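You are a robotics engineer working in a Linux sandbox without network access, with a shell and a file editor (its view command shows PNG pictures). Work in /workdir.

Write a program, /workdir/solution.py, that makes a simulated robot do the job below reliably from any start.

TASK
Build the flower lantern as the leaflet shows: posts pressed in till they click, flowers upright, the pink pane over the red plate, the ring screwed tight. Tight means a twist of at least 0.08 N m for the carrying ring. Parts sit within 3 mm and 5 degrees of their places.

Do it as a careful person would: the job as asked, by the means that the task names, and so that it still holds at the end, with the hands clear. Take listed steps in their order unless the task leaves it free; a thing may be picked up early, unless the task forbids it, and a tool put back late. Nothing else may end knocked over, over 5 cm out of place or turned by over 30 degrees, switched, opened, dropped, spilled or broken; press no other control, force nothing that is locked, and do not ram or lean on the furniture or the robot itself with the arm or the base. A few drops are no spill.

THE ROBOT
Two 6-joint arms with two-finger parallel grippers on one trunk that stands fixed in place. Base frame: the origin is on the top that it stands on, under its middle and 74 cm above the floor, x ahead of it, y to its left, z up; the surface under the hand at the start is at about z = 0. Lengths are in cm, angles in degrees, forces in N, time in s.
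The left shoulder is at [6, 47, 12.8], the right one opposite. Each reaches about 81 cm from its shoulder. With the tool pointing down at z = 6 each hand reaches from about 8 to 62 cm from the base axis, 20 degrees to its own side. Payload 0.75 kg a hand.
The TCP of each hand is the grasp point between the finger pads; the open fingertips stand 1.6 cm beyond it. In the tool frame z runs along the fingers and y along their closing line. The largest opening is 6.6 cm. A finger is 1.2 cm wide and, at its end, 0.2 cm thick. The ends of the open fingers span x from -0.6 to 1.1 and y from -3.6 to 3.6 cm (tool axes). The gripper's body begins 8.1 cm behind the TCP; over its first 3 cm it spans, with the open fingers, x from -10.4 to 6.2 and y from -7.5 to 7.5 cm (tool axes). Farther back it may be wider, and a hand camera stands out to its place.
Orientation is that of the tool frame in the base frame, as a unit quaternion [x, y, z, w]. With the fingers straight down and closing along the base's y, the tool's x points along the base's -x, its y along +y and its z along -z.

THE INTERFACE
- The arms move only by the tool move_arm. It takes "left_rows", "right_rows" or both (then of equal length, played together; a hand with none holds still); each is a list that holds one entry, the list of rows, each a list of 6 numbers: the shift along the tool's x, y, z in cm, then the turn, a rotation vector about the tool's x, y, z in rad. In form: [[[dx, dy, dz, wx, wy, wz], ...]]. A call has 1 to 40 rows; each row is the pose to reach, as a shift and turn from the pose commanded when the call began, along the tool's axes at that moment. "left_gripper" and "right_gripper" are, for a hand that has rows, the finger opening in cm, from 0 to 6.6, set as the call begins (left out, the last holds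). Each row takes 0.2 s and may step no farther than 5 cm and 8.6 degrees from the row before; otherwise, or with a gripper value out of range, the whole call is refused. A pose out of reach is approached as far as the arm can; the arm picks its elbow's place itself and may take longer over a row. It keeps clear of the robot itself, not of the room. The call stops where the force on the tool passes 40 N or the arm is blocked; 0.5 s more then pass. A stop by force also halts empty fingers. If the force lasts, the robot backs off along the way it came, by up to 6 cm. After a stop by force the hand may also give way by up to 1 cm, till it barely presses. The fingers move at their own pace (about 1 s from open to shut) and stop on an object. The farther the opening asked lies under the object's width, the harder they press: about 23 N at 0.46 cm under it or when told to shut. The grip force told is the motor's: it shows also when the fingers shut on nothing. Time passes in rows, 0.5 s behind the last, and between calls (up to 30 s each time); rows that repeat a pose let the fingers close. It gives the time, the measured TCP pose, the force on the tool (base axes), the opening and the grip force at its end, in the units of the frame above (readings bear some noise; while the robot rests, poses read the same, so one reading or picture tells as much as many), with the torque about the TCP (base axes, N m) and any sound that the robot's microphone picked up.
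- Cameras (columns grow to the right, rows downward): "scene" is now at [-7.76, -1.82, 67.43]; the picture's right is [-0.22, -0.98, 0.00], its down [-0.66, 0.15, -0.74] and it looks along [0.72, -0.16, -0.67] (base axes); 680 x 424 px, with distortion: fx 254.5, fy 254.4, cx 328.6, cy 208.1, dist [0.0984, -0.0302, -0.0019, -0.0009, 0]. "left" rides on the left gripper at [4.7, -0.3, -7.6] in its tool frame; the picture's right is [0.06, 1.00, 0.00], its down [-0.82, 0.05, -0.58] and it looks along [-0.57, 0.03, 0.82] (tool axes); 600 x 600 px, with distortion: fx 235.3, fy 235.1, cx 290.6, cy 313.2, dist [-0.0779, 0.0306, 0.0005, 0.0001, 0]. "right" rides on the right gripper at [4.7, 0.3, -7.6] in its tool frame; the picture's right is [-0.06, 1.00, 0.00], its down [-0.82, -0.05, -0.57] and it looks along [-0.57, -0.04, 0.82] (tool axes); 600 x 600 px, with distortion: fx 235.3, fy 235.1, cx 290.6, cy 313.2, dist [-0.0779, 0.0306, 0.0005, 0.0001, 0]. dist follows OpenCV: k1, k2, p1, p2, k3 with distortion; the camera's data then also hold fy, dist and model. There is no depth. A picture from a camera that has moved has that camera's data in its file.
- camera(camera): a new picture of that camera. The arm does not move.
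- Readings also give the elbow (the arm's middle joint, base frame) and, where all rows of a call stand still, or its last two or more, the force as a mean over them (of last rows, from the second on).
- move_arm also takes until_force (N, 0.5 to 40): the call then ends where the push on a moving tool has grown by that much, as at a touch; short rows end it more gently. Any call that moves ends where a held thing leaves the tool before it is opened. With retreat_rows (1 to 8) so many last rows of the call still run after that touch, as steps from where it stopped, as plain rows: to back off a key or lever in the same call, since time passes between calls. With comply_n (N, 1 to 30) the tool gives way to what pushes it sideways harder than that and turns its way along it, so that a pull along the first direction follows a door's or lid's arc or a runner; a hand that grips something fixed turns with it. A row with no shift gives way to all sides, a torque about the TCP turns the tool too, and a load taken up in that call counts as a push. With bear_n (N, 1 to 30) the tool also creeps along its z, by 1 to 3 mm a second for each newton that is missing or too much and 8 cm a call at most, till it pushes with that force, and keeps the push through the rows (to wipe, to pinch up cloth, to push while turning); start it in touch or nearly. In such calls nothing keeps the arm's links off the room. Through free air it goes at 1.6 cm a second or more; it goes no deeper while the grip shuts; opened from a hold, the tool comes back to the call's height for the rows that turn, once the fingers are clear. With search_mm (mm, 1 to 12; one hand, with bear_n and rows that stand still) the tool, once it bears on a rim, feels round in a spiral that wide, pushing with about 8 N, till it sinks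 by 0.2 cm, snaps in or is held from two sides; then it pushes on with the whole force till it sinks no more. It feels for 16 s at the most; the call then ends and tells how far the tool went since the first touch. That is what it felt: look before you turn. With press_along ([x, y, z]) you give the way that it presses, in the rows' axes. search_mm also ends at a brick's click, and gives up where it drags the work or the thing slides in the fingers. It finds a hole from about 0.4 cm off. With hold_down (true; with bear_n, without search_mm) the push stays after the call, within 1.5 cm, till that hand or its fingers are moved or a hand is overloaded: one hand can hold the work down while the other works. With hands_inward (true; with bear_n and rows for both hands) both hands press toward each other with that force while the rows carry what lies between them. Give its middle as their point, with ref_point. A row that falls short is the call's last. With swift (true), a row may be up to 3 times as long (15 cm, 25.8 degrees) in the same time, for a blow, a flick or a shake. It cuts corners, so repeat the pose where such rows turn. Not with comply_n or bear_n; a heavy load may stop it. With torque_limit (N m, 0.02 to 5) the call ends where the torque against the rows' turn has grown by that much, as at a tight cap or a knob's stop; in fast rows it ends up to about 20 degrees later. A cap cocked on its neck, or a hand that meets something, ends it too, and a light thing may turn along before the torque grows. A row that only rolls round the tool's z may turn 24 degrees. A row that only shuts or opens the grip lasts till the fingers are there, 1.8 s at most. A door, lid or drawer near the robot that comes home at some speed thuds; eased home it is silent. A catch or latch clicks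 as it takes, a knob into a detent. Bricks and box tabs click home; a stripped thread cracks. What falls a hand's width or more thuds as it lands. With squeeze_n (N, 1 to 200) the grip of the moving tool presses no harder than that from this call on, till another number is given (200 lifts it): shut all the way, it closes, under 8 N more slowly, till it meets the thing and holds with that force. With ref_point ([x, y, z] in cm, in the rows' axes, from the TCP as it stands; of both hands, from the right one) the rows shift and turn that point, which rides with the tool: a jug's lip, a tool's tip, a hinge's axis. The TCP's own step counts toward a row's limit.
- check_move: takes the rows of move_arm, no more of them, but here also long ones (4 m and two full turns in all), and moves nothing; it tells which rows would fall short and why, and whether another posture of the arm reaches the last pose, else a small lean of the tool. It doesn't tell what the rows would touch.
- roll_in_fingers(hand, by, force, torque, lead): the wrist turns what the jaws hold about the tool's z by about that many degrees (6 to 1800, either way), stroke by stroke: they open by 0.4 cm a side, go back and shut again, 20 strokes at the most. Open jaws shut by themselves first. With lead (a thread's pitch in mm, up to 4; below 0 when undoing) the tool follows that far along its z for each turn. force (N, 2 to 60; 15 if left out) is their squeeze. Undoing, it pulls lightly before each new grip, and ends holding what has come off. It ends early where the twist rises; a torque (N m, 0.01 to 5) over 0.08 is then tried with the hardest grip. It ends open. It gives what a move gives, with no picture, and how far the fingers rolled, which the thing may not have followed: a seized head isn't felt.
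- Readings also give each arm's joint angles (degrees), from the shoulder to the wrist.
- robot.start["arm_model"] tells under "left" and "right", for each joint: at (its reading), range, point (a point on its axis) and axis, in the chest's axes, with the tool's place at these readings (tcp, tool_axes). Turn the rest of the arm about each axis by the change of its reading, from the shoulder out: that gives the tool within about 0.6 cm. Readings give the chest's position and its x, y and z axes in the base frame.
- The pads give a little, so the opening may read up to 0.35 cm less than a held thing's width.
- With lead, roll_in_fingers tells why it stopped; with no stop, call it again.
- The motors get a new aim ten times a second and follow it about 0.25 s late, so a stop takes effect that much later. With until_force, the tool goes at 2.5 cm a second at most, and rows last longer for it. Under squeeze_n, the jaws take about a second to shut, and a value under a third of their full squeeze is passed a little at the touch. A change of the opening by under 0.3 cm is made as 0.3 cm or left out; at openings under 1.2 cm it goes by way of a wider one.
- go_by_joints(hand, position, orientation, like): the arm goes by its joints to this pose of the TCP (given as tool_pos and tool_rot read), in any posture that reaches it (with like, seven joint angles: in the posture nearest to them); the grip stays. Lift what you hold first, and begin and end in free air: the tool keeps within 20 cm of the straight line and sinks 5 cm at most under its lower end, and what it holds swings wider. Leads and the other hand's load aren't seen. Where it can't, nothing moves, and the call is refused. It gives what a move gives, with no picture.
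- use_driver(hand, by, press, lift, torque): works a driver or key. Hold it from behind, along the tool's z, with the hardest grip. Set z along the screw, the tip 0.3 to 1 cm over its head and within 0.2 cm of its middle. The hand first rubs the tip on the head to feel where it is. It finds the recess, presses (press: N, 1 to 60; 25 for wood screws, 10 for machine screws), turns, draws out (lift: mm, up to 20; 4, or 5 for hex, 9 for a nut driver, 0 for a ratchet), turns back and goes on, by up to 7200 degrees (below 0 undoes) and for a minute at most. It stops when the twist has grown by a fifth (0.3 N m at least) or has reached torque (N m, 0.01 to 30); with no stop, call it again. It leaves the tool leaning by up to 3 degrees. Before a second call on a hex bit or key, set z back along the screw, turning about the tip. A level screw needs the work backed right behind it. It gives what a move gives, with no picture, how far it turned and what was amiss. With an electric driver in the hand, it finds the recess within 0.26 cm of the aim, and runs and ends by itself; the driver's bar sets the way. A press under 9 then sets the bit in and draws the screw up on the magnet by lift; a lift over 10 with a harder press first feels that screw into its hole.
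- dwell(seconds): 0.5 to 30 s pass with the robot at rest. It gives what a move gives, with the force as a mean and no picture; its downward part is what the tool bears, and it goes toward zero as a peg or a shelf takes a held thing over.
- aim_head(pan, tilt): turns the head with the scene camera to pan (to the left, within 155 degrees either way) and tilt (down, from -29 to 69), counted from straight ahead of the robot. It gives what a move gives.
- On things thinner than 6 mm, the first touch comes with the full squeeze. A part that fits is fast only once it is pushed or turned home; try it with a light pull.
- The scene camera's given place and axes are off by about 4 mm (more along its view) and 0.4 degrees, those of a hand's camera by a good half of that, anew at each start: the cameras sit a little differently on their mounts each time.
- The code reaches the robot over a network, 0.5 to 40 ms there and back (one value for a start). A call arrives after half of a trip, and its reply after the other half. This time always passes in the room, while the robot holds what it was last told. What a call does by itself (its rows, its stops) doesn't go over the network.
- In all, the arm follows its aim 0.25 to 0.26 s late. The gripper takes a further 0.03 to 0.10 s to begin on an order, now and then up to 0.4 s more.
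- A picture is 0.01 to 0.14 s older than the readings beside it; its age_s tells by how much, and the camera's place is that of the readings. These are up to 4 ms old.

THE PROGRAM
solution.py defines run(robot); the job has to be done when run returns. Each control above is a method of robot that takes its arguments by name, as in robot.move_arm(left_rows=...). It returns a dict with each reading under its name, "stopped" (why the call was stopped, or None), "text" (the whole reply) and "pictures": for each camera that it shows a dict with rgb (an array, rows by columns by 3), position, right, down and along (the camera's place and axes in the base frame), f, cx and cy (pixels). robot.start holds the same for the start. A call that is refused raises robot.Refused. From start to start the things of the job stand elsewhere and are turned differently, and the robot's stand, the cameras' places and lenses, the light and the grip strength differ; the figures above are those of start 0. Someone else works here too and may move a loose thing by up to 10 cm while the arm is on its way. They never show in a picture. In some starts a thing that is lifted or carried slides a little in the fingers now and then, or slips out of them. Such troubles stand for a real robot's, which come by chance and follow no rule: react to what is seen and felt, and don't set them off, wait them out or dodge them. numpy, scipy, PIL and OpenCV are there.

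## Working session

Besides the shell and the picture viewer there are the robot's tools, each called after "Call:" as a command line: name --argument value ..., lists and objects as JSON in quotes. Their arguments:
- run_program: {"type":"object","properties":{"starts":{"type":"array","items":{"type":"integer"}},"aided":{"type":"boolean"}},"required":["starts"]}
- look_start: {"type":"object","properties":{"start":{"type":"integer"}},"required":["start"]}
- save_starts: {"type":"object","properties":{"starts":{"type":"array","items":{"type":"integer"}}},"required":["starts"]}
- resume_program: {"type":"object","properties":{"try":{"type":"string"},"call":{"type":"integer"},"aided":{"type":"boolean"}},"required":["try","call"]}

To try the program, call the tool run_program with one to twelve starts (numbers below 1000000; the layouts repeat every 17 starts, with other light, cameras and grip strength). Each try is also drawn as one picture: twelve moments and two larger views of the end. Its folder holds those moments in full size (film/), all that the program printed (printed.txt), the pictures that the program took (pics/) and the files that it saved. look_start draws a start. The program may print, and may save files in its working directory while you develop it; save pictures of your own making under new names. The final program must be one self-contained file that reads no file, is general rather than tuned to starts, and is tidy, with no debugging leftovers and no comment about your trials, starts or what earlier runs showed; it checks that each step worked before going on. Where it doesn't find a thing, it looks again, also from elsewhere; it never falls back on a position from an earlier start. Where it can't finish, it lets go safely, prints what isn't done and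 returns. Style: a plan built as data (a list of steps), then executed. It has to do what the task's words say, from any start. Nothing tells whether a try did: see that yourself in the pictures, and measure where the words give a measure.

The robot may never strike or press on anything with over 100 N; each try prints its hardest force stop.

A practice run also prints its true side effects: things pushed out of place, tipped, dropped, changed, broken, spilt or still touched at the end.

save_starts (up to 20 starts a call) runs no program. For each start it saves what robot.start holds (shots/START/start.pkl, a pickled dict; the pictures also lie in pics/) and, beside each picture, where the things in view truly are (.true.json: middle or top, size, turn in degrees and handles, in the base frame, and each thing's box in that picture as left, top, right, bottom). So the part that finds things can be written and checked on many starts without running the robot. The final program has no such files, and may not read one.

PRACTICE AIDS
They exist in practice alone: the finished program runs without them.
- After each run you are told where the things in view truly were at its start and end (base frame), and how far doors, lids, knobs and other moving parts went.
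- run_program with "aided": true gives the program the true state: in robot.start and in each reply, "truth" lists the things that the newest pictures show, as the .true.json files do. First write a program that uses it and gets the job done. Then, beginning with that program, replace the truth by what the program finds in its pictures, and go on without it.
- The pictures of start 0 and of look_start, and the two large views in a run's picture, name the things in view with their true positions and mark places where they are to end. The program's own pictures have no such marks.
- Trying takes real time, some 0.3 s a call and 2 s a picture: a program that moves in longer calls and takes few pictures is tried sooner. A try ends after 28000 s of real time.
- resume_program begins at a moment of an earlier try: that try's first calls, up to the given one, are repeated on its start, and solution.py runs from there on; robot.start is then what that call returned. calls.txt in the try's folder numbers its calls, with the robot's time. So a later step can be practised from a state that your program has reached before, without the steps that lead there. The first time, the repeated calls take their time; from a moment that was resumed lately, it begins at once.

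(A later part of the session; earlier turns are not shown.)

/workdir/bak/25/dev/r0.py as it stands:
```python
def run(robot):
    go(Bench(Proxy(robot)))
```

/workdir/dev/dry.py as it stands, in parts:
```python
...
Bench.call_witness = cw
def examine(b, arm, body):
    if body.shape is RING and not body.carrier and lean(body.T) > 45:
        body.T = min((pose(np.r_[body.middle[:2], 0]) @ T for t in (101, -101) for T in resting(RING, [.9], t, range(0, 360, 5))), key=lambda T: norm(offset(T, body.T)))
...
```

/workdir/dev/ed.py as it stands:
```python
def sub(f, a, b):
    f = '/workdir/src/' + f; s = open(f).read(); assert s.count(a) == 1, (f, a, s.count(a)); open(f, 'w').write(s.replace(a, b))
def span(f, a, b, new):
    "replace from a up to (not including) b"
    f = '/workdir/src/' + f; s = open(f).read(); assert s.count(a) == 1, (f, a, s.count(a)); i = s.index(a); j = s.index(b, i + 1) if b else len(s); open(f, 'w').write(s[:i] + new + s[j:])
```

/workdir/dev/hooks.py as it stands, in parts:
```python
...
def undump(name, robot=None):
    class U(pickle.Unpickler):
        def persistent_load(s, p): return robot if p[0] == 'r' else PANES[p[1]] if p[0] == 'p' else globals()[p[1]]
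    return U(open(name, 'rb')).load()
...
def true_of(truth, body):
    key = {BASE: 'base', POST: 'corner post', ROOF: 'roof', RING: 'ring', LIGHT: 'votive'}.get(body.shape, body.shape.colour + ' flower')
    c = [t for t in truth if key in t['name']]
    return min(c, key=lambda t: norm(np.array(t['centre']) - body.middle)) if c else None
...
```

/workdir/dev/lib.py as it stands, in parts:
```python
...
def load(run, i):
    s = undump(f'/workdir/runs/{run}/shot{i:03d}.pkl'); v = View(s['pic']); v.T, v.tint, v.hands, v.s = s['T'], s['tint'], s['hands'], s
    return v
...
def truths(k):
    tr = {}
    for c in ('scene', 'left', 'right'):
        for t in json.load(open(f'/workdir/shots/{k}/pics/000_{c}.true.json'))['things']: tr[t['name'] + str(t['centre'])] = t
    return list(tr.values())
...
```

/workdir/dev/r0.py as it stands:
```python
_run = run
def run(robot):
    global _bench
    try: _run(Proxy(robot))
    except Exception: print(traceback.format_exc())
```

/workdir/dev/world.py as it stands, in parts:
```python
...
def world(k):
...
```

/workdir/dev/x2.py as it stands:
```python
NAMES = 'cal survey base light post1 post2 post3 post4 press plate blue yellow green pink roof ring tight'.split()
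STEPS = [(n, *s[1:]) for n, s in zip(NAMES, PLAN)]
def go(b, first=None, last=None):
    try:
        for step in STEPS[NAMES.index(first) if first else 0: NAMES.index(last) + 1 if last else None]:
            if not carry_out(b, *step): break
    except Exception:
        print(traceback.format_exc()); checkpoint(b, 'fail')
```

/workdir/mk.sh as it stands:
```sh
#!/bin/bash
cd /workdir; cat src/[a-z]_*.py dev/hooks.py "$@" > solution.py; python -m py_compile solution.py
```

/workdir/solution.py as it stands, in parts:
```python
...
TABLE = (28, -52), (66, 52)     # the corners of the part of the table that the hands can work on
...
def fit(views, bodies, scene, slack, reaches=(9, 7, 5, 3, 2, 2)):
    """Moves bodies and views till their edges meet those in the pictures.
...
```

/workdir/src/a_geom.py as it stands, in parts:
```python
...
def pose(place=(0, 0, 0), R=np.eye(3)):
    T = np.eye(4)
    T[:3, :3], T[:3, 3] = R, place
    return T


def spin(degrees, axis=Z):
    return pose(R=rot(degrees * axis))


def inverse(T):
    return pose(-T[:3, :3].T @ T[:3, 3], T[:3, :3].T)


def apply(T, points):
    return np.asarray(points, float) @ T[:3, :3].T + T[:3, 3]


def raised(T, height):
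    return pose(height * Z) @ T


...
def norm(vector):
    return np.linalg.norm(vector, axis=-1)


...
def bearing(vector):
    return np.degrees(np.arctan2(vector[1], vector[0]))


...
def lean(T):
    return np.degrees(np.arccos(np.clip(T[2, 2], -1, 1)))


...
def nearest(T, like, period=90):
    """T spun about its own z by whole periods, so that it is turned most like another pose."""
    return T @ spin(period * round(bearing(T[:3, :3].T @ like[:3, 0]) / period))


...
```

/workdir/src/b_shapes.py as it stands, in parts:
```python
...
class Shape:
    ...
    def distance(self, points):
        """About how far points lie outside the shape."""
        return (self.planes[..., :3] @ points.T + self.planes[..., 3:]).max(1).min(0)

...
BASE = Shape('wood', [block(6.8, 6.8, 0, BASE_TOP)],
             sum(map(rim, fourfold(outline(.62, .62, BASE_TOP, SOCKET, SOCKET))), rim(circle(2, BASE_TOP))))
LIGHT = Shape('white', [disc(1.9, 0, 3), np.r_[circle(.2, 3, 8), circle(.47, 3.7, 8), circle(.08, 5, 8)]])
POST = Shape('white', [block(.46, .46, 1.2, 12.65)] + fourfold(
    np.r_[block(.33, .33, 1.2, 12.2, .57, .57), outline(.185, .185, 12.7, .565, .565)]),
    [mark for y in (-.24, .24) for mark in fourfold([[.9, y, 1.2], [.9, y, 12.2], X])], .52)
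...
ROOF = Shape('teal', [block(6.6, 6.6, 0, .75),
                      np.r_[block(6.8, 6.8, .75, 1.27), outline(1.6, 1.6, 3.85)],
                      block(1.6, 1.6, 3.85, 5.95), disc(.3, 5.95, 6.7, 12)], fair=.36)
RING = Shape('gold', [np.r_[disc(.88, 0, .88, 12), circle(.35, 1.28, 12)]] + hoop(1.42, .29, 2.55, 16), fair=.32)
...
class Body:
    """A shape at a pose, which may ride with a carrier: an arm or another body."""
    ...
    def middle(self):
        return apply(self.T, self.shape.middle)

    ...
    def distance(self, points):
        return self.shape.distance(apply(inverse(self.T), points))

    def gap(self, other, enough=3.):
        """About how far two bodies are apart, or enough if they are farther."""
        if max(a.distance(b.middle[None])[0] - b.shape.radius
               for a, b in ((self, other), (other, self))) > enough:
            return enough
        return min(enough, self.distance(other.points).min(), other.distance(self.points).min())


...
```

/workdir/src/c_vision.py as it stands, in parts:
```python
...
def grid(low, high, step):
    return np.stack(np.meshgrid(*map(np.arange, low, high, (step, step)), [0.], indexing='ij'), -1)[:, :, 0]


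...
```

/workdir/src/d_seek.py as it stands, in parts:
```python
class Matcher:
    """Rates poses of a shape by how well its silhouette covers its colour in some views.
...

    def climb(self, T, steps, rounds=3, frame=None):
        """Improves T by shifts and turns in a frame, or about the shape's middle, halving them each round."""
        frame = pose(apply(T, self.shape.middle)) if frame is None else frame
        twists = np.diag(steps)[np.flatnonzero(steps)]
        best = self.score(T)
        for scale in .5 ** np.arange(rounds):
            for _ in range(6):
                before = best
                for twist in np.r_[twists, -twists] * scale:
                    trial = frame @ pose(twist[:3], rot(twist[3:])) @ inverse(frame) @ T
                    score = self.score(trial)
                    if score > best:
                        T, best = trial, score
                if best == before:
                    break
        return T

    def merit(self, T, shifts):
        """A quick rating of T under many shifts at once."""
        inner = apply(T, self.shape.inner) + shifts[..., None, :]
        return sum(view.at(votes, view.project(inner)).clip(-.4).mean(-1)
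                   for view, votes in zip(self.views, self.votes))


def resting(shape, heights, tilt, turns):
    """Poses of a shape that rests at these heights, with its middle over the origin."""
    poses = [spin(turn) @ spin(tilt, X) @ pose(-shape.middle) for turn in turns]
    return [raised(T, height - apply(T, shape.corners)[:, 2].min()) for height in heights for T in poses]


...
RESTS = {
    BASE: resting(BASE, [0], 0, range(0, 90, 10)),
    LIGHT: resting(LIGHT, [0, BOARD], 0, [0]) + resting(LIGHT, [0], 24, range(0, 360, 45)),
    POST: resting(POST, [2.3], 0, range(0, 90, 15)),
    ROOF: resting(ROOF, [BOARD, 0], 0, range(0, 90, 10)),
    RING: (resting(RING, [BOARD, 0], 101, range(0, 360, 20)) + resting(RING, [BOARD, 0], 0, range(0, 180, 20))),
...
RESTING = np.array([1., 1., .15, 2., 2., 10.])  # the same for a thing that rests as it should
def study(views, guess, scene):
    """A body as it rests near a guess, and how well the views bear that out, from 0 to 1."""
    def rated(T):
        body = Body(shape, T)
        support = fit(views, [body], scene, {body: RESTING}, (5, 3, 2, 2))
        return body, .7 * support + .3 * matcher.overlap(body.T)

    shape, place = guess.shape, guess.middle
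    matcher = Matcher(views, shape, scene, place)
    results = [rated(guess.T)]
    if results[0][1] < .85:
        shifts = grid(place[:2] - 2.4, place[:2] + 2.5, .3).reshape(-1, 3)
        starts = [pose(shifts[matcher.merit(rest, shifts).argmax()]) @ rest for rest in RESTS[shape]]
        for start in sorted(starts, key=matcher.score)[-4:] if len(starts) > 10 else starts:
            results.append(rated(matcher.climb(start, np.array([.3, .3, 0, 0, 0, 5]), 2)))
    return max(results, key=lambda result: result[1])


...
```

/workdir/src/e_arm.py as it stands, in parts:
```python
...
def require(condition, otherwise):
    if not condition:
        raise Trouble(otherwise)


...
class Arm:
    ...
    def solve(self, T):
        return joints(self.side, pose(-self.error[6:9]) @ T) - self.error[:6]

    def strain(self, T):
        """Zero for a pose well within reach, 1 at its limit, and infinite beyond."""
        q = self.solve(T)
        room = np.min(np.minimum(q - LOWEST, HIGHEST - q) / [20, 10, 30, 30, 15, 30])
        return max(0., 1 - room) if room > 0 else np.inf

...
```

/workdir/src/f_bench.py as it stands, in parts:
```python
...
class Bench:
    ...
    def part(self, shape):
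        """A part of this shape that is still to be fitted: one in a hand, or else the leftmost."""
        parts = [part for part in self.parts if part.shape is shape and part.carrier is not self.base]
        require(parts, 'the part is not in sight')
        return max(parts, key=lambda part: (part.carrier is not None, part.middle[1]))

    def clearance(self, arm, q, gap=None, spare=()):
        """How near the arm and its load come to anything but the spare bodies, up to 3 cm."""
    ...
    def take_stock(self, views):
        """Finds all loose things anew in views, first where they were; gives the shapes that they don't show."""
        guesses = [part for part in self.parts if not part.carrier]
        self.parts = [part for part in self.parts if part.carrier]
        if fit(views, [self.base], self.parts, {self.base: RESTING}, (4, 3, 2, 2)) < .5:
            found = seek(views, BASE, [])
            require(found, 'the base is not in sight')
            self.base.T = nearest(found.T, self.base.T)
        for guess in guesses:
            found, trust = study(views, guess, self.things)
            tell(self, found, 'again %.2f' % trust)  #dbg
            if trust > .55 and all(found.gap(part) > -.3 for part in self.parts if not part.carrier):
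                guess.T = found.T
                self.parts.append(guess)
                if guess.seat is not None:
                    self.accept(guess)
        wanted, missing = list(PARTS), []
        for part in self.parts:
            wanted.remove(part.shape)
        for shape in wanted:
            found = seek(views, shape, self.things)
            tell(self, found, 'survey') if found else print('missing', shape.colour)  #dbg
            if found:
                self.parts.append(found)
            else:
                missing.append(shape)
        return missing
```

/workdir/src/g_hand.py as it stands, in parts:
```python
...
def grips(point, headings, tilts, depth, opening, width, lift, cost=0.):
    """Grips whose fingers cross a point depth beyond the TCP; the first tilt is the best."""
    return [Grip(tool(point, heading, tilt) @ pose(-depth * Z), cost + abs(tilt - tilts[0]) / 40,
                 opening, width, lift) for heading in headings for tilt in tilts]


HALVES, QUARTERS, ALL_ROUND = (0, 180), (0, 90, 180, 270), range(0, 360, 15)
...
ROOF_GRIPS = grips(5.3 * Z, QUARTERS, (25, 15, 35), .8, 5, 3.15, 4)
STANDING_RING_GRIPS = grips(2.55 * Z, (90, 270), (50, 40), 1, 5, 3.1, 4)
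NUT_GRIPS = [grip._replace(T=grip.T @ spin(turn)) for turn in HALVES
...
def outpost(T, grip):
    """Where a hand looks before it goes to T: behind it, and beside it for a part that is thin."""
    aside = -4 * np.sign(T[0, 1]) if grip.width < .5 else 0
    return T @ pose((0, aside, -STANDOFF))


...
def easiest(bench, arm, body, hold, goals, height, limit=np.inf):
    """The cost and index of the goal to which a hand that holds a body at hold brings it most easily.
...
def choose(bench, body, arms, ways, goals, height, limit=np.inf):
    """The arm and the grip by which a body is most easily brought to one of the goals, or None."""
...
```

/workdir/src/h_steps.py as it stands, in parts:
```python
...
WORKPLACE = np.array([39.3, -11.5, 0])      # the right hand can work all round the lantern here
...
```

```bash
cd /workdir; sed -i 's/^def examine(b, arm, body):/def examine(b, arm, body, earlier=None):/' dev/dry.py; (python dev/dry.py 10 2>&1 | grep -v choose | tail -50) ; cat > dev/sv.py <<'E'
exec(open('/workdir/dev/lib.py').read())
# survey benchmark: sv.py part runs...
cv2.setNumThreads(1); pr = print
def print(*a, **k): pass
def tell(*a): pass
exec(os.environ.get('X', ''))
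runs = sorted(sum((glob.glob('/workdir/runs/%s*' % a) for a in sys.argv[2:]), []))
_study = study; LOG = []
def study(views, guess, scene):
    r = _study(views, guess, scene); LOG.append(r); return r
def name(body): return {BASE: 'base', POST: 'post', LIGHT: 'light', ROOF: 'roof', RING: 'ring'}.get(body.shape, body.shape.colour)
for k, run in enumerate(runs):
    if sys.argv[1] != 'a' and k % 2 != int(sys.argv[1]): continue
    try: b, _, s0 = undump(run + '/state_cal.pkl'); _, _, s1 = undump(run + '/state_survey.pkl')
    except Exception as e: pr(run, e); continue
    run = os.path.basename(run); views = [load(run, i) for i in range(s0, s1)][-14:][:7]; truth = sum((v.s['truth'] for v in views), [])
    b.clicks = {}; t0 = time.time(); LOG.clear(); missing = b.take_stock(views); out = []
    for body, trust in LOG:
        t = true_of(truth, body); d = norm((body.middle - t['centre'])[:2]) if t else 99
        out.append('%s%s %.2f%s' % ('' if body in b.parts else '~', name(body), trust, '' if d < .8 else ' (%.1f)' % d))
    pr(run, len(views), '%.0fs' % (time.time() - t0), 'MISSING' * len(missing), *out, sep=' | ')
E
export OMP_NUM_THREADS=1 OPENBLAS_NUM_THREADS=1; python dev/sv.py 0 032 023 > /tmp/s0 & python dev/sv.py 1 032 023; wait; cat /tmp/s0
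```

```text
start 10
base calls 12 rows 38 cpu 0.9
light calls 16 rows 93 cpu 7.2
post1 calls 21 rows 81 cpu 1.2
post2 calls 20 rows 58 cpu 1.0
post3 calls 20 rows 64 cpu 0.8
post4 calls 20 rows 69 cpu 0.6
press calls 100 rows 170 cpu 0.8
  TROUBLE the red plate is not in sight [<FrameSummary file /workdir/src/h_steps.py, line 165 in find_plate>, <FrameSummary file /workdir/src/e_arm.py, line 19 in require>]
plate calls 6 rows 102 cpu 3.9
  witness [-0. 24. 29.] tilt 60 faceon 0.96 [-30.04  14.56  78.75 -59.57  72.72  53.69] gap 5.7
blue calls 28 rows 212 cpu 3.5
  witness [-20.78  12.    35.  ] tilt 45 faceon 0.76 [-86.47  19.45  55.06  40.42  84.92 -62.09] gap 5.4
yellow calls 28 rows 205 cpu 3.7
  witness [-20.78  12.    29.  ] tilt 60 faceon 0.83 [-72.83   9.73  85.55  47.63  39.78 -88.16] gap 6.4
green calls 28 rows 206 cpu 4.0
  witness [ 0. 24. 29.] tilt 60 faceon 0.96 [-46.38  13.56  79.71 -46.16  41.39  86.26] gap 6.2
pink calls 28 rows 226 cpu 4.0
  witness [-20.78  12.    35.  ] tilt 45 faceon 0.75 [-78.35  17.1   58.63  25.05  66.52 -35.47] gap 6.3
roof calls 16 rows 112 cpu 2.7
  TROUBLE there is no way to take hold of the part [<FrameSummary file /workdir/src/h_steps.py, line 214 in fit_ring>, <FrameSummary file /workdir/src/g_hand.py, line 138 in take>, <FrameSummary file /workdir/src/g_hand.py, line 104 in pick>]
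ring calls 0 rows 0 cpu 0.8
Traceback (most recent call last):
  File "/workdir/dev/dry.py", line 49, in <module>
    try: f(b, *args)
         ~^^^^^^^^^^
  File "/workdir/src/h_steps.py", line 288, in tighten_ring
    arm, (ring,) = bench.right, bench.fitted(RING)
         ^^^^^^^
ValueError: not enough values to unpack (expected 1, got 0)
023_start11 | 7 | 50s | MISSINGMISSINGMISSING | roof 0.68 | blue 0.54 | ~blue 0.04 (47.6) | ~blue 0.04 (75.5) | ~yellow 0.43 | ~yellow 0.10 (15.8) | ~yellow 0.03 (50.2) | ~green 0.44 | ~green 0.04 (48.5) | ~green 0.04 (77.3) | pink 0.58 | ~pink 0.11 (12.3) | ~pink 0.03 (49.5) | post 0.68 | post 0.65 | post 0.85 | post 0.66 | ~light 0.31 (56.6) | ~light 0.30 (1.1) | ~light 0.28 (19.2) | ring 0.52 | ~ring 0.33 (16.5) | ~ring 0.29 (23.5)
023_start4 | 7 | 58s | MISSINGMISSINGMISSINGMISSINGMISSING | roof 0.74 | ~blue 0.46 | ~blue 0.05 (55.5) | ~blue 0.05 (42.1) | ~yellow 0.37 | ~yellow 0.08 (15.3) | ~yellow 0.20 (7.4) | ~green 0.44 | ~green 0.08 (8.2) | ~green 0.03 (56.1) | ~pink 0.49 | ~pink 0.11 (13.3) | ~pink 0.03 (52.8) | ~post 0.62 | post 0.66 | post 0.66 | post 0.65 | post 0.64 | ~post 0.33 (28.8) | ~post 0.35 (51.9) | ~light 0.27 (1.7) | ~light 0.32 (60.8) | ~light 0.33 (74.5) | ~ring 0.32 (20.1) | ring 0.54 | ~ring 0.25 (15.0)
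023_start9 | 7 | 53s | MISSINGMISSING | roof 0.71 | blue 0.52 | ~blue 0.05 (15.5) | ~blue 0.05 (74.9) | ~yellow 0.44 | ~yellow 0.09 (16.1) | ~yellow 0.05 (72.0) | ~green 0.49 | ~green 0.05 (77.1) | ~green 0.06 (25.4) | pink 0.56 | ~pink 0.05 (73.2) | ~pink 0.06 (19.9) | post 0.64 | ~post 0.54 | ~post 0.59 | ~post 0.54 | post 0.60 | ~post 0.53 | ~post 0.54 | post 0.57 | ~post 0.32 (11.1) | post 0.62 | ~post 0.30 (53.5) | ~post 0.32 (53.5) | light 0.62 | ring 0.57 | ~ring 0.30 (18.0) | ~ring 0.28 (21.2)
032_start18 | 7 | 47s | MISSING | roof 0.74 | blue 0.55 | ~blue 0.05 (57.9) | ~blue 0.06 (45.3) | ~yellow 0.49 (0.9) | ~yellow 0.11 (18.5) | ~yellow 0.06 (24.8) | green 0.56 | ~green 0.05 (57.8) | ~green 0.05 (73.9) | pink 0.57 (0.8) | ~pink 0.05 (59.8) | ~pink 0.05 (72.1) | ~post 0.62 | post 0.67 | ~post 0.62 | post 0.72 | ~post 0.64 | post 0.73 | post 0.64 | ~post 0.36 (9.9) | ~post 0.31 (12.2) | light 0.63 | ~light 0.31 (34.6) | ~light 0.36 (20.1) | ~ring 0.33 (22.4) | ~ring 0.32 (22.8) | ring 0.62
032_start22 | 7 | 57s | MISSINGMISSINGMISSINGMISSING | roof 0.70 (0.9) | ~blue 0.41 (0.9) | ~blue 0.05 (57.4) | ~blue 0.06 (43.0) | ~yellow 0.45 | ~yellow 0.09 (18.5) | ~yellow 0.11 (20.6) | ~green 0.49 | ~green 0.04 (58.1) | ~green 0.06 (80.8) | ~pink 0.39 | ~pink 0.10 (12.2) | ~pink 0.04 (52.6) | ~post 0.58 (0.8) | post 0.62 (0.9) | ~post 0.60 (0.8) | ~post 0.58 (0.8) | post 0.62 (1.0) | ~post 0.60 (0.8) | ~post 0.58 (0.8) | post 0.60 (0.8) | ~post 0.37 (15.4) | post 0.62 (0.8) | ~post 0.37 (15.4) | ~post 0.38 (28.9) | light 0.54 | ~light 0.33 (85.8) | ~light 0.37 (97.4) | ring 0.59 | ~ring 0.59 | ~ring 0.26 (25.5)
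032_start25 | 7 | 44s | MISSINGMISSINGMISSING | roof 0.76 | blue 0.51 | ~blue 0.06 (52.2) | ~blue 0.04 (16.9) | ~yellow 0.41 (0.9) | ~yellow 0.10 (23.1) | ~yellow 0.12 (22.4) | ~green 0.46 | ~green 0.04 (51.3) | ~green 0.04 (82.5) | pink 0.55 | ~pink 0.05 (53.4) | ~pink 0.04 (80.3) | post 0.64 | ~post 0.64 | ~post 0.63 | ~post 0.64 | post 0.64 | ~post 0.63 | ~post 0.64 | post 0.64 | ~post 0.34 (28.1) | post 0.68 | light 0.60 | ~ring 0.31 (22.1) | ~ring 0.28 (28.0) | ~ring 0.30 (23.2)
032_start29 | 7 | 42s | MISSINGMISSINGMISSINGMISSING | roof 0.67 | ~blue 0.38 | ~blue 0.04 (55.9) | ~blue 0.05 (46.1) | ~yellow 0.39 | ~yellow 0.07 (14.0) | ~yellow 0.05 (29.2) | ~green 0.45 | ~green 0.03 (56.3) | ~green 0.03 (78.5) | ~pink 0.48 | ~pink 0.09 (12.6) | ~pink 0.09 (41.4) | ~post 0.61 | post 0.66 | ~post 0.61 | post 0.66 | ~post 0.61 | post 0.61 | ~post 0.33 (13.1) | post 0.64 | ~post 0.33 (13.1) | ~post 0.32 (31.3) | light 0.54 | ~light 0.31 (90.2) | ~light 0.34 (102.3) | ~ring 0.25 (21.3) | ring 0.51 | ~ring 0.23 (14.4)
032_start31 | 7 | 40s |  | roof 0.70 | blue 0.55 | ~blue 0.05 (50.4) | ~blue 0.08 (38.7) | yellow 0.51 | ~yellow 0.10 (18.1) | ~yellow 0.12 (23.0) | green 0.53 | ~green 0.05 (50.5) | ~green 0.06 (77.0) | pink 0.63 | ~pink 0.05 (50.6) | ~pink 0.06 (73.3) | post 0.60 | ~post 0.59 | ~post 0.60 | ~post 0.59 | ~post 0.59 | post 0.60 | ~post 0.59 | post 0.59 | ~post 0.31 (17.1) | post 0.64 | ~post 0.31 (17.1) | ~post 0.39 (26.5) | light 0.73 | ~ring 0.63 | ring 0.63
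032_start33 | 7 | 47s | MISSINGMISSING | roof 0.79 | blue 0.56 | ~blue 0.04 (51.5) | ~blue 0.06 (41.6) | ~yellow 0.50 | ~yellow 0.09 (18.3) | ~yellow 0.05 (24.1) | green 0.55 | ~green 0.04 (54.8) | ~green 0.04 (33.1) | pink 0.61 | ~pink 0.04 (54.5) | ~pink 0.04 (39.1) | post 0.74 | post 0.73 | post 0.75 | post 0.72 | light 0.78 | ~ring 0.28 (19.9) | ~ring 0.26 (22.1) | ~ring 0.32 (19.1)
023_start0 | 7 | 40s |  | roof 0.76 | blue 0.56 | ~blue 0.04 (62.1) | ~blue 0.04 (52.9) | yellow 0.51 | ~yellow 0.12 (21.2) | ~yellow 0.12 (16.8) | green 0.50 | ~green 0.04 (64.9) | ~green 0.05 (79.6) | pink 0.62 | ~pink 0.04 (64.0) | ~pink 0.05 (75.0) | post 0.68 | post 0.75 | post 0.79 | post 0.71 | light 0.80 | ring 0.64
023_start3 | 7 | 58s | MISSING | ~base 0.62 | roof 0.58 | blue 0.53 | ~blue 0.05 (59.8) | ~blue 0.04 (46.0) | ~yellow 0.41 | ~yellow 0.10 (23.1) | ~yellow 0.12 (21.9) | green 0.51 | ~green 0.05 (58.5) | ~green 0.05 (77.5) | pink 0.55 | ~pink 0.05 (59.7) | ~pink 0.05 (74.9) | post 0.65 | post 0.64 | ~post 0.57 | ~post 0.54 | ~post 0.54 | post 0.57 | ~post 0.33 (14.8) | post 0.55 | ~post 0.33 (14.8) | ~post 0.29 (13.8) | light 0.68 | ring 0.55 | ~ring 0.29 (22.7) | ~ring 0.29 (25.9)
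023_start7 | 7 | 64s | MISSINGMISSINGMISSINGMISSINGMISSING | ~base 0.62 | roof 0.62 | ~blue 0.48 | ~blue 0.04 (46.4) | ~blue 0.04 (40.8) | ~yellow 0.43 | ~yellow 0.07 (11.8) | ~yellow 0.08 (12.4) | ~green 0.44 | ~green 0.04 (47.4) | ~green 0.04 (81.8) | ~pink 0.46 | ~pink 0.10 (13.7) | ~pink 0.08 (8.1) | post 0.62 | ~post 0.57 | ~post 0.58 (0.8) | ~post 0.57 | post 0.58 (0.8) | ~post 0.54 | post 0.59 | ~post 0.54 | ~post 0.30 (30.5) | post 0.58 | ~post 0.30 (30.5) | ~post 0.27 (30.6) | light 0.65 | ~light 0.34 (35.5) | ~light 0.29 (49.2) | ~ring 0.26 (17.8) | ~ring 0.26 (17.0) | ~ring 0.27 (17.0)
032_start17 | 7 | 57s | MISSINGMISSINGMISSINGMISSINGMISSINGMISSINGMISSING | ~base 0.61 | roof 0.62 | ~blue 0.38 | ~blue 0.04 (61.9) | ~blue 0.04 (48.6) | ~yellow 0.32 | ~yellow 0.09 (17.1) | ~yellow 0.11 (11.3) | ~green 0.34 | ~green 0.17 (5.8) | ~green 0.04 (65.0) | ~pink 0.38 | ~pink 0.07 (12.6) | ~pink 0.05 (46.5) | post 0.53 | ~post 0.38 (0.8) | ~post 0.47 | ~post 0.48 | ~post 0.38 (0.8) | post 0.54 | ~post 0.50 | post 0.52 | ~post 0.28 (11.3) | ~post 0.50 | ~post 0.28 (11.3) | ~post 0.50 | ~light 0.41 | ~light 0.28 (69.2) | ~light 0.26 (80.1) | ~ring 0.33 (24.1) | ~ring 0.48 | ~ring 0.29 (27.2)
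032_start19 | 7 | 43s |  | roof 0.76 | blue 0.55 | ~blue 0.03 (50.7) | ~blue 0.06 (48.1) | yellow 0.58 | ~yellow 0.14 (20.3) | ~yellow 0.15 (18.9) | green 0.59 | ~green 0.04 (50.0) | ~green 0.04 (79.6) | pink 0.64 | ~pink 0.04 (49.9) | ~pink 0.04 (75.4) | post 0.68 | post 0.68 | ~post 0.59 | ~post 0.37 (9.3) | post 0.63 | post 0.64 | ~post 0.37 (9.3) | ~post 0.33 (29.0) | light 0.78 | ring 0.69
032_start23 | 7 | 47s | MISSINGMISSING | roof 0.63 | blue 0.52 | ~blue 0.06 (58.6) | ~blue 0.05 (44.6) | ~yellow 0.31 (0.9) | ~yellow 0.11 (17.5) | ~yellow 0.13 (19.7) | ~green 0.45 | ~green 0.06 (57.6) | ~green 0.04 (35.3) | pink 0.57 | ~pink 0.06 (60.6) | ~pink 0.04 (37.6) | post 0.66 | ~post 0.57 | post 0.58 | ~post 0.54 | ~post 0.59 | post 0.60 | ~post 0.40 (30.6) | ~post 0.59 | ~post 0.40 (30.6) | post 0.60 | light 0.56 | ~light 0.27 (26.7) | ~light 0.35 (42.0) | ring 0.57 | ~ring 0.32 (16.1) | ~ring 0.24 (23.5)
032_start27 | 7 | 46s | MISSINGMISSINGMISSINGMISSINGMISSING | ~base 0.58 | roof 0.67 | ~blue 0.42 | ~blue 0.04 (48.0) | ~blue 0.05 (74.1) | ~yellow 0.41 | ~yellow 0.12 (21.6) | ~yellow 0.11 (17.2) | green 0.53 | ~green 0.05 (47.7) | ~green 0.05 (75.1) | ~pink 0.37 | ~pink 0.04 (49.2) | ~pink 0.05 (73.5) | ~post 0.58 | post 0.61 | ~post 0.60 | ~post 0.59 | ~post 0.60 | post 0.63 | ~post 0.59 | post 0.64 | ~post 0.29 (39.9) | post 0.59 | ~post 0.29 (39.9) | ~post 0.28 (30.1) | ~light 0.46 | ~light 0.36 (13.3) | ~light 0.29 (28.3) | ~ring 0.47 | ~ring 0.28 (25.9) | ~ring 0.27 (25.9)
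032_start30 | 7 | 42s |  | roof 0.64 | blue 0.57 | ~blue 0.06 (49.2) | ~blue 0.05 (49.7) | yellow 0.59 | ~yellow 0.11 (13.4) | ~yellow 0.08 (12.1) | green 0.62 | ~green 0.05 (47.6) | ~green 0.05 (82.3) | pink 0.63 | ~pink 0.05 (46.9) | ~pink 0.05 (77.8) | post 0.67 | ~post 0.61 | post 0.62 | ~post 0.58 | post 0.61 | ~post 0.58 | ~post 0.33 (23.3) | post 0.59 | ~post 0.33 (23.3) | ~post 0.32 (15.0) | light 0.65 | ring 0.63
032_start32 | 7 | 58s | MISSINGMISSINGMISSINGMISSING | roof 0.76 | ~blue 0.35 (1.5) | ~blue 0.05 (48.1) | ~blue 0.06 (40.8) | ~yellow 0.39 | ~yellow 0.09 (18.3) | ~yellow 0.07 (19.3) | ~green 0.49 | ~green 0.05 (48.0) | ~green 0.05 (74.0) | ~pink 0.36 (1.0) | ~pink 0.09 (11.6) | ~pink 0.05 (48.8) | ~post 0.64 | post 0.66 | ~post 0.64 | post 0.67 | ~post 0.64 | post 0.68 | post 0.71 | ~light 0.34 (29.5) | ~light 0.33 (16.5) | light 0.54 | ring 0.52 | ~ring 0.26 (24.5) | ~ring 0.24 (21.6)
```

```bash
cd /workdir; cat > /tmp/e.py <<'E'
exec(open('/workdir/dev/ed.py').read())
span('d_seek.py', "def study(", None, '''def study(views, guess, scene):
    """A body as it rests near a guess, and by how much the views bear that out better than chance would."""
    def rated(T):
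        body, places = Body(shape, T), [view.T for view in views]
        fit(views, [body], scene, {body: RESTING}, (5, 3, 2))
        overlap = matcher.overlap(body.T)
        support = fit(views, [body], scene, dict.fromkeys(views, WOBBLE), (3, 2))
        for view, T in zip(views, places):
            view.T = T
        return body, .7 * support + .3 * overlap - (.28 if shape.colour in VIVID else .45)

    shape, place = guess.shape, guess.middle
    matcher = Matcher(views, shape, scene, place)
    results = [rated(guess.T)]
    if results[0][1] < .25 + .15 * (shape.colour in VIVID):
        shifts = grid(place[:2] - 2.4, place[:2] + 2.5, .3).reshape(-1, 3)
        starts = [pose(shifts[matcher.merit(rest, shifts).argmax()]) @ rest for rest in RESTS[shape]]
        for start in sorted(starts, key=matcher.score)[-4:] if len(starts) > 10 else starts:
            results.append(rated(matcher.climb(start, np.array([.3, .3, 0, 0, 0, 5]), 2)))
    return max(results, key=lambda result: result[1])


def seek(views, shape, scene):
    """The likeliest body of a shape on the table that is not in the scene yet, or None."""
    matcher = Matcher(views, shape, scene)
    rest, places = RESTS[shape][0], grid(*TABLE, min(1., shape.radius / 8))
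    merit = cv2.GaussianBlur(matcher.merit(rest, places), (0, 0), .7)
    peaks = (merit == cv2.dilate(merit, np.ones((7, 7), np.uint8))) & (merit > merit.max() - 2)
    guesses = [Body(shape, pose(place) @ rest) for place in places[peaks][np.argsort(-merit[peaks])[:12]]]
    parts = [body for body in scene if body.shape in RESTS]
    guesses = [guess for guess in guesses if all(part.distance(guess.middle[None])[0] > 1 for part in parts)]
    best = None, 0
    for guess in sorted(guesses, key=lambda guess: -matcher.overlap(guess.T))[:3]:
        body, trust = study(views, guess, scene)
        if trust > best[1] and all(body.gap(part) > -.3 for part in parts):
            best = body, trust
        if best[1] > .12:
            break
    return best[0]
''')
sub('d_seek.py', "\n\n\ndef study(", "\nWOBBLE = np.array([.15, .15, .15, .2, .2, .2])   # the same for a camera\n\n\ndef study(")
span('d_seek.py', "    def climb(self", "    def merit(", '''    def climb(self, T):
        """Improves T by shifts and turns on the table."""
        frame, best = pose(apply(T, self.shape.middle)), self.score(T)
        for scale in (1, .5):
            steps = [step for k in (scale, -scale) for step in (pose(.3 * k * X), pose(.3 * k * Y), spin(5 * k))]
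            for _ in range(6):
                before = best
                for step in steps:
                    trial = frame @ step @ inverse(frame) @ T
                    score = self.score(trial)
                    if score > best:
                        T, best = trial, score
                if best == before:
                    break
        return T

''')
sub('d_seek.py', "matcher.climb(start, np.array([.3, .3, 0, 0, 0, 5]), 2)", "matcher.climb(start)")
sub('f_bench.py', "if trust > .55 and all", "if trust > 0 and all")
sub('f_bench.py', """        if fit(views, [self.base], self.parts, {self.base: RESTING}, (4, 3, 2, 2)) < .5:
            found = seek(views, BASE, [])
            require(found, 'the base is not in sight')
            self.base.T = nearest(found.T, self.base.T)
""", """        found, trust = study(views, self.base, self.parts)
        found = found if trust > 0 else seek(views, BASE, [])
        require(found, 'the base is not in sight')
        self.base.T = nearest(found.T, self.base.T)
""")
E
python /tmp/e.py; sed -i "s/    pr(run, len(views).*/    out = [o for o in out if not (o.startswith('~') and float(o.split()[1]) < -.12 and '(' in o)]\n    pr(run[4:], '%.0fs' % (time.time() - t0), *['MISSING ' + m.colour for m in missing], *out, sep='|')/" dev/sv.py
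export OMP_NUM_THREADS=1 OPENBLAS_NUM_THREADS=1; python dev/sv.py 0 032 023 > /tmp/s0 & python dev/sv.py 1 032 023; wait; cat /tmp/s0
```

```text
start11|34s|~base 0.30|roof 0.48|blue 0.29|yellow 0.25|green 0.23|pink 0.40|post 0.25|post 0.22|post 0.41|post 0.24|light 0.16|ring 0.19
start4|29s|~base 0.31|roof 0.53|blue 0.23|yellow 0.11|~yellow -0.06 (7.4)|green 0.22|pink 0.18|post 0.29|post 0.24|post 0.25|post 0.24|light 0.19|ring 0.15
start9|25s|~base 0.41|roof 0.54|blue 0.34|yellow 0.33|green 0.26|pink 0.40|post 0.26|~post 0.10|post 0.22|~post 0.10|post 0.16|post 0.16|light 0.34|ring 0.19
start18|30s|~base 0.35|roof 0.51|blue 0.36|yellow 0.32 (0.9)|green 0.37|pink 0.45 (0.8)|post 0.17|post 0.26|post 0.27|post 0.32|light 0.34|ring 0.19
start22|30s|~base 0.40|roof 0.52 (0.9)|blue 0.20 (0.9)|yellow 0.33|green 0.26|pink 0.22|post 0.13 (0.8)|post 0.18 (0.8)|post 0.20 (1.0)|post 0.17 (0.8)|light 0.15|ring 0.23
start25|31s|~base 0.38|roof 0.56|blue 0.26|yellow 0.27 (0.9)|green 0.24|pink 0.35|post 0.21|post 0.23|post 0.23|post 0.28|light 0.25|ring 0.20
start29|44s|~base 0.25|roof 0.51|blue 0.11|yellow 0.17|green 0.22|pink 0.27|post 0.16|post 0.22|post 0.22|post 0.26|light 0.09|ring 0.07
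start31|28s|~base 0.31|roof 0.57|blue 0.33|yellow 0.32|green 0.38|pink 0.43|post 0.21|post 0.14|post 0.20|post 0.21|light 0.38|ring 0.23
start33|19s|~base 0.39|roof 0.53|blue 0.36|yellow 0.30|green 0.34|pink 0.42|post 0.30|post 0.29|post 0.29|post 0.26|light 0.34|ring 0.22
start0|29s|~base 0.34|roof 0.49|blue 0.31|yellow 0.32|green 0.27|pink 0.44|post 0.24|post 0.29|post 0.35|post 0.26|light 0.38|ring 0.26
start3|26s|~base 0.33|roof 0.39|blue 0.31|yellow 0.25|green 0.32|pink 0.36|post 0.24|post 0.22|post 0.13|post 0.21|light 0.34|ring 0.20
start7|23s|~base 0.35|roof 0.51|blue 0.23|yellow 0.25|green 0.21|pink 0.29|post 0.22|post 0.13|post 0.16|post 0.19|light 0.25|ring 0.08
start17|61s|~base 0.27|roof 0.52|blue 0.15|yellow 0.07|green 0.10|pink 0.19|post 0.10|~post -0.07 (0.8)|~post 0.05|~post 0.07|~post -0.07 (0.8)|post 0.11|~post 0.11|post 0.12|post 0.11|~post 0.06|light 0.11|ring 0.07
start19|37s|~base 0.39|roof 0.52|blue 0.31|yellow 0.35|green 0.35|pink 0.41|post 0.27|post 0.25|post 0.15|~post -0.08 (9.3)|post 0.21|light 0.38|ring 0.27
start23|42s|~base 0.35|roof 0.49|blue 0.28|yellow 0.08 (0.9)|green 0.25|pink 0.42|post 0.23|post 0.18|post 0.16|post 0.15|light 0.24|ring 0.18
start27|43s|~base 0.21|roof 0.49|blue 0.19|yellow 0.15|green 0.28|pink 0.30|post 0.18|post 0.23|post 0.18|post 0.20|light 0.07|~light -0.09 (12.9)|ring 0.04
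start30|27s|~base 0.39|roof 0.47 (0.8)|blue 0.34|yellow 0.35|green 0.40|pink 0.44|post 0.30|post 0.17|post 0.17|post 0.17|light 0.34|ring 0.19
start32|32s|~base 0.29 (0.9)|roof 0.52|blue 0.12 (0.8)|yellow 0.22|green 0.25|pink 0.22 (1.0)|post 0.26|post 0.21|post 0.27|post 0.29|~light -0.11 (29.5)|~light -0.12 (16.5)|light 0.15|ring 0.10|~ring 0.10
```

```bash
cd /workdir; sed -i 's/(.28 if shape.colour in VIVID else .45)/(.26 if shape.colour in VIVID else .42)/; s/if results\[0\]\[1\] < .25 + .15/if results[0][1] < .27 + .15/; s/if best\[1\] > .12:/if best[1] > .13:/' src/d_seek.py; cat > /tmp/t.py <<'E'
exec(open('/workdir/dev/world.py').read())
for k in (0,1,2,10):
    print(k, [(t['name'], t['centre'], t['yaw'], t['tilt']) for t in truths(k) if 'ring' in t['name'] or 'pane rack' in t['name']])
for run in ('032_start27','032_start17','032_start18','032_start19'):
    b,_,_ = undump('runs/%s/state_survey.pkl' % run)
    ring = b.part(RING); print(run, ring.T[:3,3], bearing(ring.T[:3,0]), lean(ring.T))
    b.parts=[ring]; b.base.T=pose(WORKPLACE)
    for a in b.arms: a.robot=None
    place = np.r_[ring.middle[:2], ring.bottom]
    goals = [pose(place) @ T for tilt in (90, -90) for T in resting(RING, [0], tilt, ALL_ROUND)]
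    for g in STANDING_RING_GRIPS:
        T = ring.T @ g.T; poses = T, outpost(T, g), raised(T, g.lift)
        print('  ', [round(b.left.strain(p),2) for p in poses], b.left.solve(T), [round(b.clearance(b.left, b.left.solve(p), 5, [ring, b.right]),2) for p in poses], easiest(b, b.left, ring, g.T, goals, 4))
E
python /tmp/t.py
```

```text
0 [('carrying ring', [39.6, 33.3, 3.1], 86.0, 0), ('pane rack board', [45.2, 26.0, 1.4], 86.0, 0)]
1 [('carrying ring', [41.1, 30.5, 3.1], 95.0, 0), ('pane rack board', [47.7, 24.1, 1.4], 95.0, 0)]
2 [('carrying ring', [40.8, 31.9, 3.1], 88.0, 0), ('pane rack board', [46.6, 24.7, 1.4], 88.0, 0)]
10 [('carrying ring', [40.4, 31.4, 3.1], 97.0, 0), ('pane rack board', [47.2, 25.3, 1.4], 97.0, 0)]
032_start27 [40.45 31.1   0.82] 116.645782919301 2.9690976896521235
   [np.float64(0.54), np.float64(0.79), np.float64(0.44)] [-10.15  41.54  79.14 -26.97 105.43 151.05] [np.float64(2.32), 3.0, 3.0] (np.float64(0.41144038588199494), 30)
   [np.float64(0.51), np.float64(0.44), np.float64(0.43)] [-11.87  35.48  84.6  -22.72  96.8  150.35] [np.float64(2.68), 3.0, 3.0] (inf, None)
   [0.0, 0.0, 0.0] [ -48.47   11.87  128.6    70.64   50.88 -123.66] [np.float64(0.88), np.float64(-0.78), np.float64(1.75)] (np.float64(0.23815788475902594), 8)
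   [0.0, 0.0, 0.0] [ -43.71    9.22  125.77   56.13   46.   -106.7 ] [np.float64(2.47), np.float64(2.44), 3.0] (inf, None)
032_start17 [40.01 33.65  0.99] 86.36276033143695 0.47708439757167753
   [inf, inf, inf] [-17.47  42.46  74.78  -6.86 109.08 169.25] [np.float64(1.88), 3.0, 3.0] (np.float64(0.4544760778660665), 42)
   [inf, inf, inf] [-18.09  35.42  82.56  -5.27  98.45 169.35] [np.float64(2.74), 3.0, 3.0] (inf, None)
   [np.float64(0.52), np.float64(0.68), np.float64(0.44)] [ -35.53   -0.05  150.5   127.66   25.56 -147.93] [np.float64(1.54), 3.0, 3.0] (np.float64(0.3384728362925877), 6)
   [np.float64(0.83), np.float64(0.42), np.float64(0.63)] [ -32.4    -2.51  144.8    91.36   14.6  -109.07] [np.float64(2.12), 3.0, 3.0] (inf, None)
032_start18 [41.61 30.19  0.96] 96.75950018530368 0.8136668667170902
   [np.float64(0.85), inf, inf] [-16.26  47.61  65.36 -17.44 115.56 160.45] [np.float64(2.29), 3.0, 3.0] (np.float64(0.2965958994906035), 30)
   [np.float64(0.87), np.float64(0.86), np.float64(0.81)] [-17.41  40.54  73.55 -14.04 104.97 160.96] [3.0, 3.0, 3.0] (inf, None)
   [np.float64(0.06), np.float64(0.18), np.float64(0.0)] [ -43.93    9.15  136.88   96.35   39.89 -130.42] [np.float64(1.49), np.float64(0.43), np.float64(1.7)] (np.float64(0.30094445451130225), 8)
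   [0.0, 0.0, 0.0] [ -40.01    6.76  132.32   72.93   33.01 -104.27] [np.float64(2.13), np.float64(1.77), 3.0] (inf, None)
032_start19 [41.25 31.97  0.94] 88.57235946152979 0.5768939018636217
   [np.float64(0.94), inf, np.float64(0.96)] [-17.99  46.23  68.    -9.74 113.36 163.08] [np.float64(1.95), 3.0, 3.0] (np.float64(0.4738924356313909), 43)
   [np.float64(0.95), np.float64(0.9), np.float64(0.91)] [-18.75  38.98  76.46  -7.49 102.36 163.49] [np.float64(2.8), 3.0, 3.0] (inf, None)
   [np.float64(0.35), np.float64(0.49), np.float64(0.27)] [ -39.01    4.36  144.82  118.23   29.63 -145.45] [np.float64(1.52), np.float64(2.4), np.float64(2.59)] (np.float64(0.3319224004764782), 7)
   [np.float64(0.45), np.float64(0.25), np.float64(0.25)] [ -35.6     2.01  139.49   86.04   20.2  -110.57] [np.float64(2.07), np.float64(2.59), 3.0] (inf, None)
```

```bash
cd /workdir; cat > /tmp/e.py <<'E'
exec(open('/workdir/dev/ed.py').read())
sub('g_hand.py', "STANDING_RING_GRIPS = grips(2.55 * Z, (90, 270), (50, 40), 1, 5, 3.1, 4)", """STANDING_RING_GRIPS = [grip for skew in (0, -8, 8, -16, 16) for grip in grips(
    2.55 * Z, (90 + skew, 270 + skew), (50, 45, 56), 1, 5, 3.1, 4, abs(skew) / 30)]""")
E
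python /tmp/e.py; cat > /tmp/t.py <<'E'
exec(open('/workdir/dev/world.py').read())
for k in (0,1,2,10):
    b = world(k); ring = b.part(RING); b.parts=[ring]; b.base.T=pose(WORKPLACE); T0 = ring.T
    for d in (-20,-8,0,8,20):
        ring.T = T0 @ spin(d)
        place = np.r_[ring.middle[:2], ring.bottom]
        goals = [pose(place) @ T for tilt in (90, -90) for T in resting(RING, [0], tilt, ALL_ROUND)]
        sys.stdout.write('%d %d yaw %.0f' % (k, d, bearing(ring.T[:3,0])))
        if not choose(b, ring, [b.left], STANDING_RING_GRIPS, goals, 4): print('  NONE')
E
python /tmp/t.py; S="ring" python dev/dry.py 0 1 2 3 4 5 6 7 8 9 10 11 12 13 14 15 16 2>&1 | grep -v witness | cut -c1-150 | paste -sd' ' | sed 's/start/\nstart/g; s/  choose//g; s/heading/h/g; s/tilt/t/g; s/cost //g' | cut -c1-230
```

```text
0 -20 yaw 66  choose left cost 2.24 tilt 50 heading -32
0 -8 yaw 78  choose left cost 1.67 tilt 50 heading -12
0 0 yaw 86  choose left cost 1.46 tilt 50 heading -4
0 8 yaw 94  choose left cost 1.39 tilt 50 heading 4
0 20 yaw 106  choose left cost 1.82 tilt 50 heading -164
1 -20 yaw 75  choose left cost 1.72 tilt 50 heading -15
1 -8 yaw 87  choose left cost 1.49 tilt 50 heading -3
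1 0 yaw 95  choose left cost 2.03 tilt 50 heading -3
1 8 yaw 103  choose left cost 2.37 tilt 50 heading -159
1 20 yaw 115  choose left cost 1.62 tilt 50 heading -155
2 -20 yaw 68  choose left cost 2.28 tilt 56 heading -6
2 -8 yaw 80  choose left cost 1.45 tilt 50 heading -10
2 0 yaw 88  choose left cost 1.30 tilt 50 heading -2
2 8 yaw 96  choose left cost 1.83 tilt 50 heading -2
2 20 yaw 108  choose left cost 1.90 tilt 50 heading -162
10 -20 yaw 77  choose left cost 1.61 tilt 50 heading -13
10 -8 yaw 89  choose left cost 1.29 tilt 50 heading -1
10 0 yaw 97  choose left cost 1.83 tilt 50 heading -1
10 8 yaw 105  choose left cost 2.15 tilt 56 heading -1
10 20 yaw 117  choose left cost 1.47 tilt 50 heading -153

start 0  left 1.93 t 56 h -4  left 1.43 t 56 h -4  left 2.24 t 6 h 15  left 1.74 t 6 h 15   TROUBLE there is no way to take hold of the part [<FrameSummary file /workdir/src/h_steps.py, line 218 in fit_ring>, <FrameSummary file /w
start 1  left 3.18 t 50 h -3  left 2.68 t 50 h -3  left 2.37 t 6 h 15  left 1.87 t 6 h 15   TROUBLE there is no way to take hold of the part [<FrameSummary file /workdir/src/h_steps.py, line 218 in fit_ring>, <FrameSummary file /w
start 2  left 1.81 t 56 h -2  left 1.31 t 56 h -2  left 1.29 t 11 h 90  left 0.79 t 11 h 90   TROUBLE there is no way to take hold of the part [<FrameSummary file /workdir/src/h_steps.py, line 218 in fit_ring>, <FrameSummary file 
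start 3  left 0.95 t 11 h 16  left 0.45 t 11 h 15   TROUBLE there is no way to take hold of the part [<FrameSummary file /workdir/src/h_steps.py, line 218 in fit_ring>, <FrameSummary file /workdir/src ring calls 10 rows 69 cpu 1.3
start 4  left 1.56 t 6 h -150  left 1.06 t 6 h -150   TROUBLE there is no way to take hold of the part [<FrameSummary file /workdir/src/h_steps.py, line 218 in fit_ring>, <FrameSummary file /workdir/src ring calls 9 rows 64 cpu 1.
start 5  left 1.09 t 6 h 119  left 0.63 t 6 h 120   TROUBLE there is no way to take hold of the part [<FrameSummary file /workdir/src/h_steps.py, line 218 in fit_ring>, <FrameSummary file /workdir/src ring calls 10 rows 101 cpu 2.
start 6  left 0.67 t 6 h 104  left 0.18 t 6 h 105   TROUBLE there is no way to take hold of the part [<FrameSummary file /workdir/src/h_steps.py, line 218 in fit_ring>, <FrameSummary file /workdir/src ring calls 9 rows 56 cpu 1.5 
start 7  left 2.20 t 6 h -24  left 1.74 t 6 h -25   TROUBLE there is no way to take hold of the part [<FrameSummary file /workdir/src/h_steps.py, line 218 in fit_ring>, <FrameSummary file /workdir/src ring calls 9 rows 56 cpu 1.1 
start 8  left 0.80 t 6 h 3  left 0.33 t 6 h 5   TROUBLE there is no way to take hold of the part [<FrameSummary file /workdir/src/h_steps.py, line 218 in fit_ring>, <FrameSummary file /workdir/src ring calls 10 rows 65 cpu 1.3 
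start 9  left 0.68 t 6 h 67  left 0.20 t 6 h 65   TROUBLE there is no way to take hold of the part [<FrameSummary file /workdir/src/h_steps.py, line 218 in fit_ring>, <FrameSummary file /workdir/src ring calls 9 rows 51 cpu 1.4 
start 10  left 2.15 t 50 h -1  left 1.65 t 50 h -1  left 2.71 t 6 h 15  left 2.21 t 6 h 15   TROUBLE there is no way to take hold of the part [<FrameSummary file /workdir/src/h_steps.py, line 218 in fit_ring>, <FrameSummary file /
start 11  left 0.68 t 6 h 57  left 0.20 t 6 h 55   TROUBLE there is no way to take hold of the part [<FrameSummary file /workdir/src/h_steps.py, line 218 in fit_ring>, <FrameSummary file /workdir/src ring calls 9 rows 50 cpu 1.3 
start 12  left 3.27 t 6 h 4  left 2.72 t 6 h 5   TROUBLE there is no way to take hold of the part [<FrameSummary file /workdir/src/h_steps.py, line 218 in fit_ring>, <FrameSummary file /workdir/src ring calls 10 rows 66 cpu 1.4 
start 13  left 0.92 t 6 h 54  left 0.44 t 6 h 55   TROUBLE there is no way to take hold of the part [<FrameSummary file /workdir/src/h_steps.py, line 218 in fit_ring>, <FrameSummary file /workdir/src ring calls 10 rows 80 cpu 1.7 
start 14  left 1.08 t 6 h 116  left 0.59 t 6 h 115   TROUBLE there is no way to take hold of the part [<FrameSummary file /workdir/src/h_steps.py, line 218 in fit_ring>, <FrameSummary file /workdir/src ring calls 10 rows 79 cpu 1.
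start 15  left 0.96 t 11 h -50  left 0.46 t 11 h -50   TROUBLE there is no way to take hold of the part [<FrameSummary file /workdir/src/h_steps.py, line 218 in fit_ring>, <FrameSummary file /workdir/src ring calls 10 rows 64 cpu 
start 16  left 1.01 t 6 h 56  left 0.47 t 6 h 55   TROUBLE there is no way to take hold of the part [<FrameSummary file /workdir/src/h_steps.py, line 218 in fit_ring>, <FrameSummary file /workdir/src ring calls 10 rows 87 cpu 1.0
```

```bash
cd /workdir; mkdir -p bak/27; cp src/* bak/27/; ./mk.sh dev/x2.py dev/r0.py; python dev/dry.py 10 2>&1 | grep -E "TROUBLE|Error|ring|tight"
```

```text
  TROUBLE the red plate is not in sight [<FrameSummary file /workdir/src/h_steps.py, line 165 in find_plate>, <FrameSummary file /workdir/src/e_arm.py, line 19 in require>]
  File "/workdir/src/h_steps.py", line 219, in fit_ring
KeyError: 'right_wrist_torque'
```

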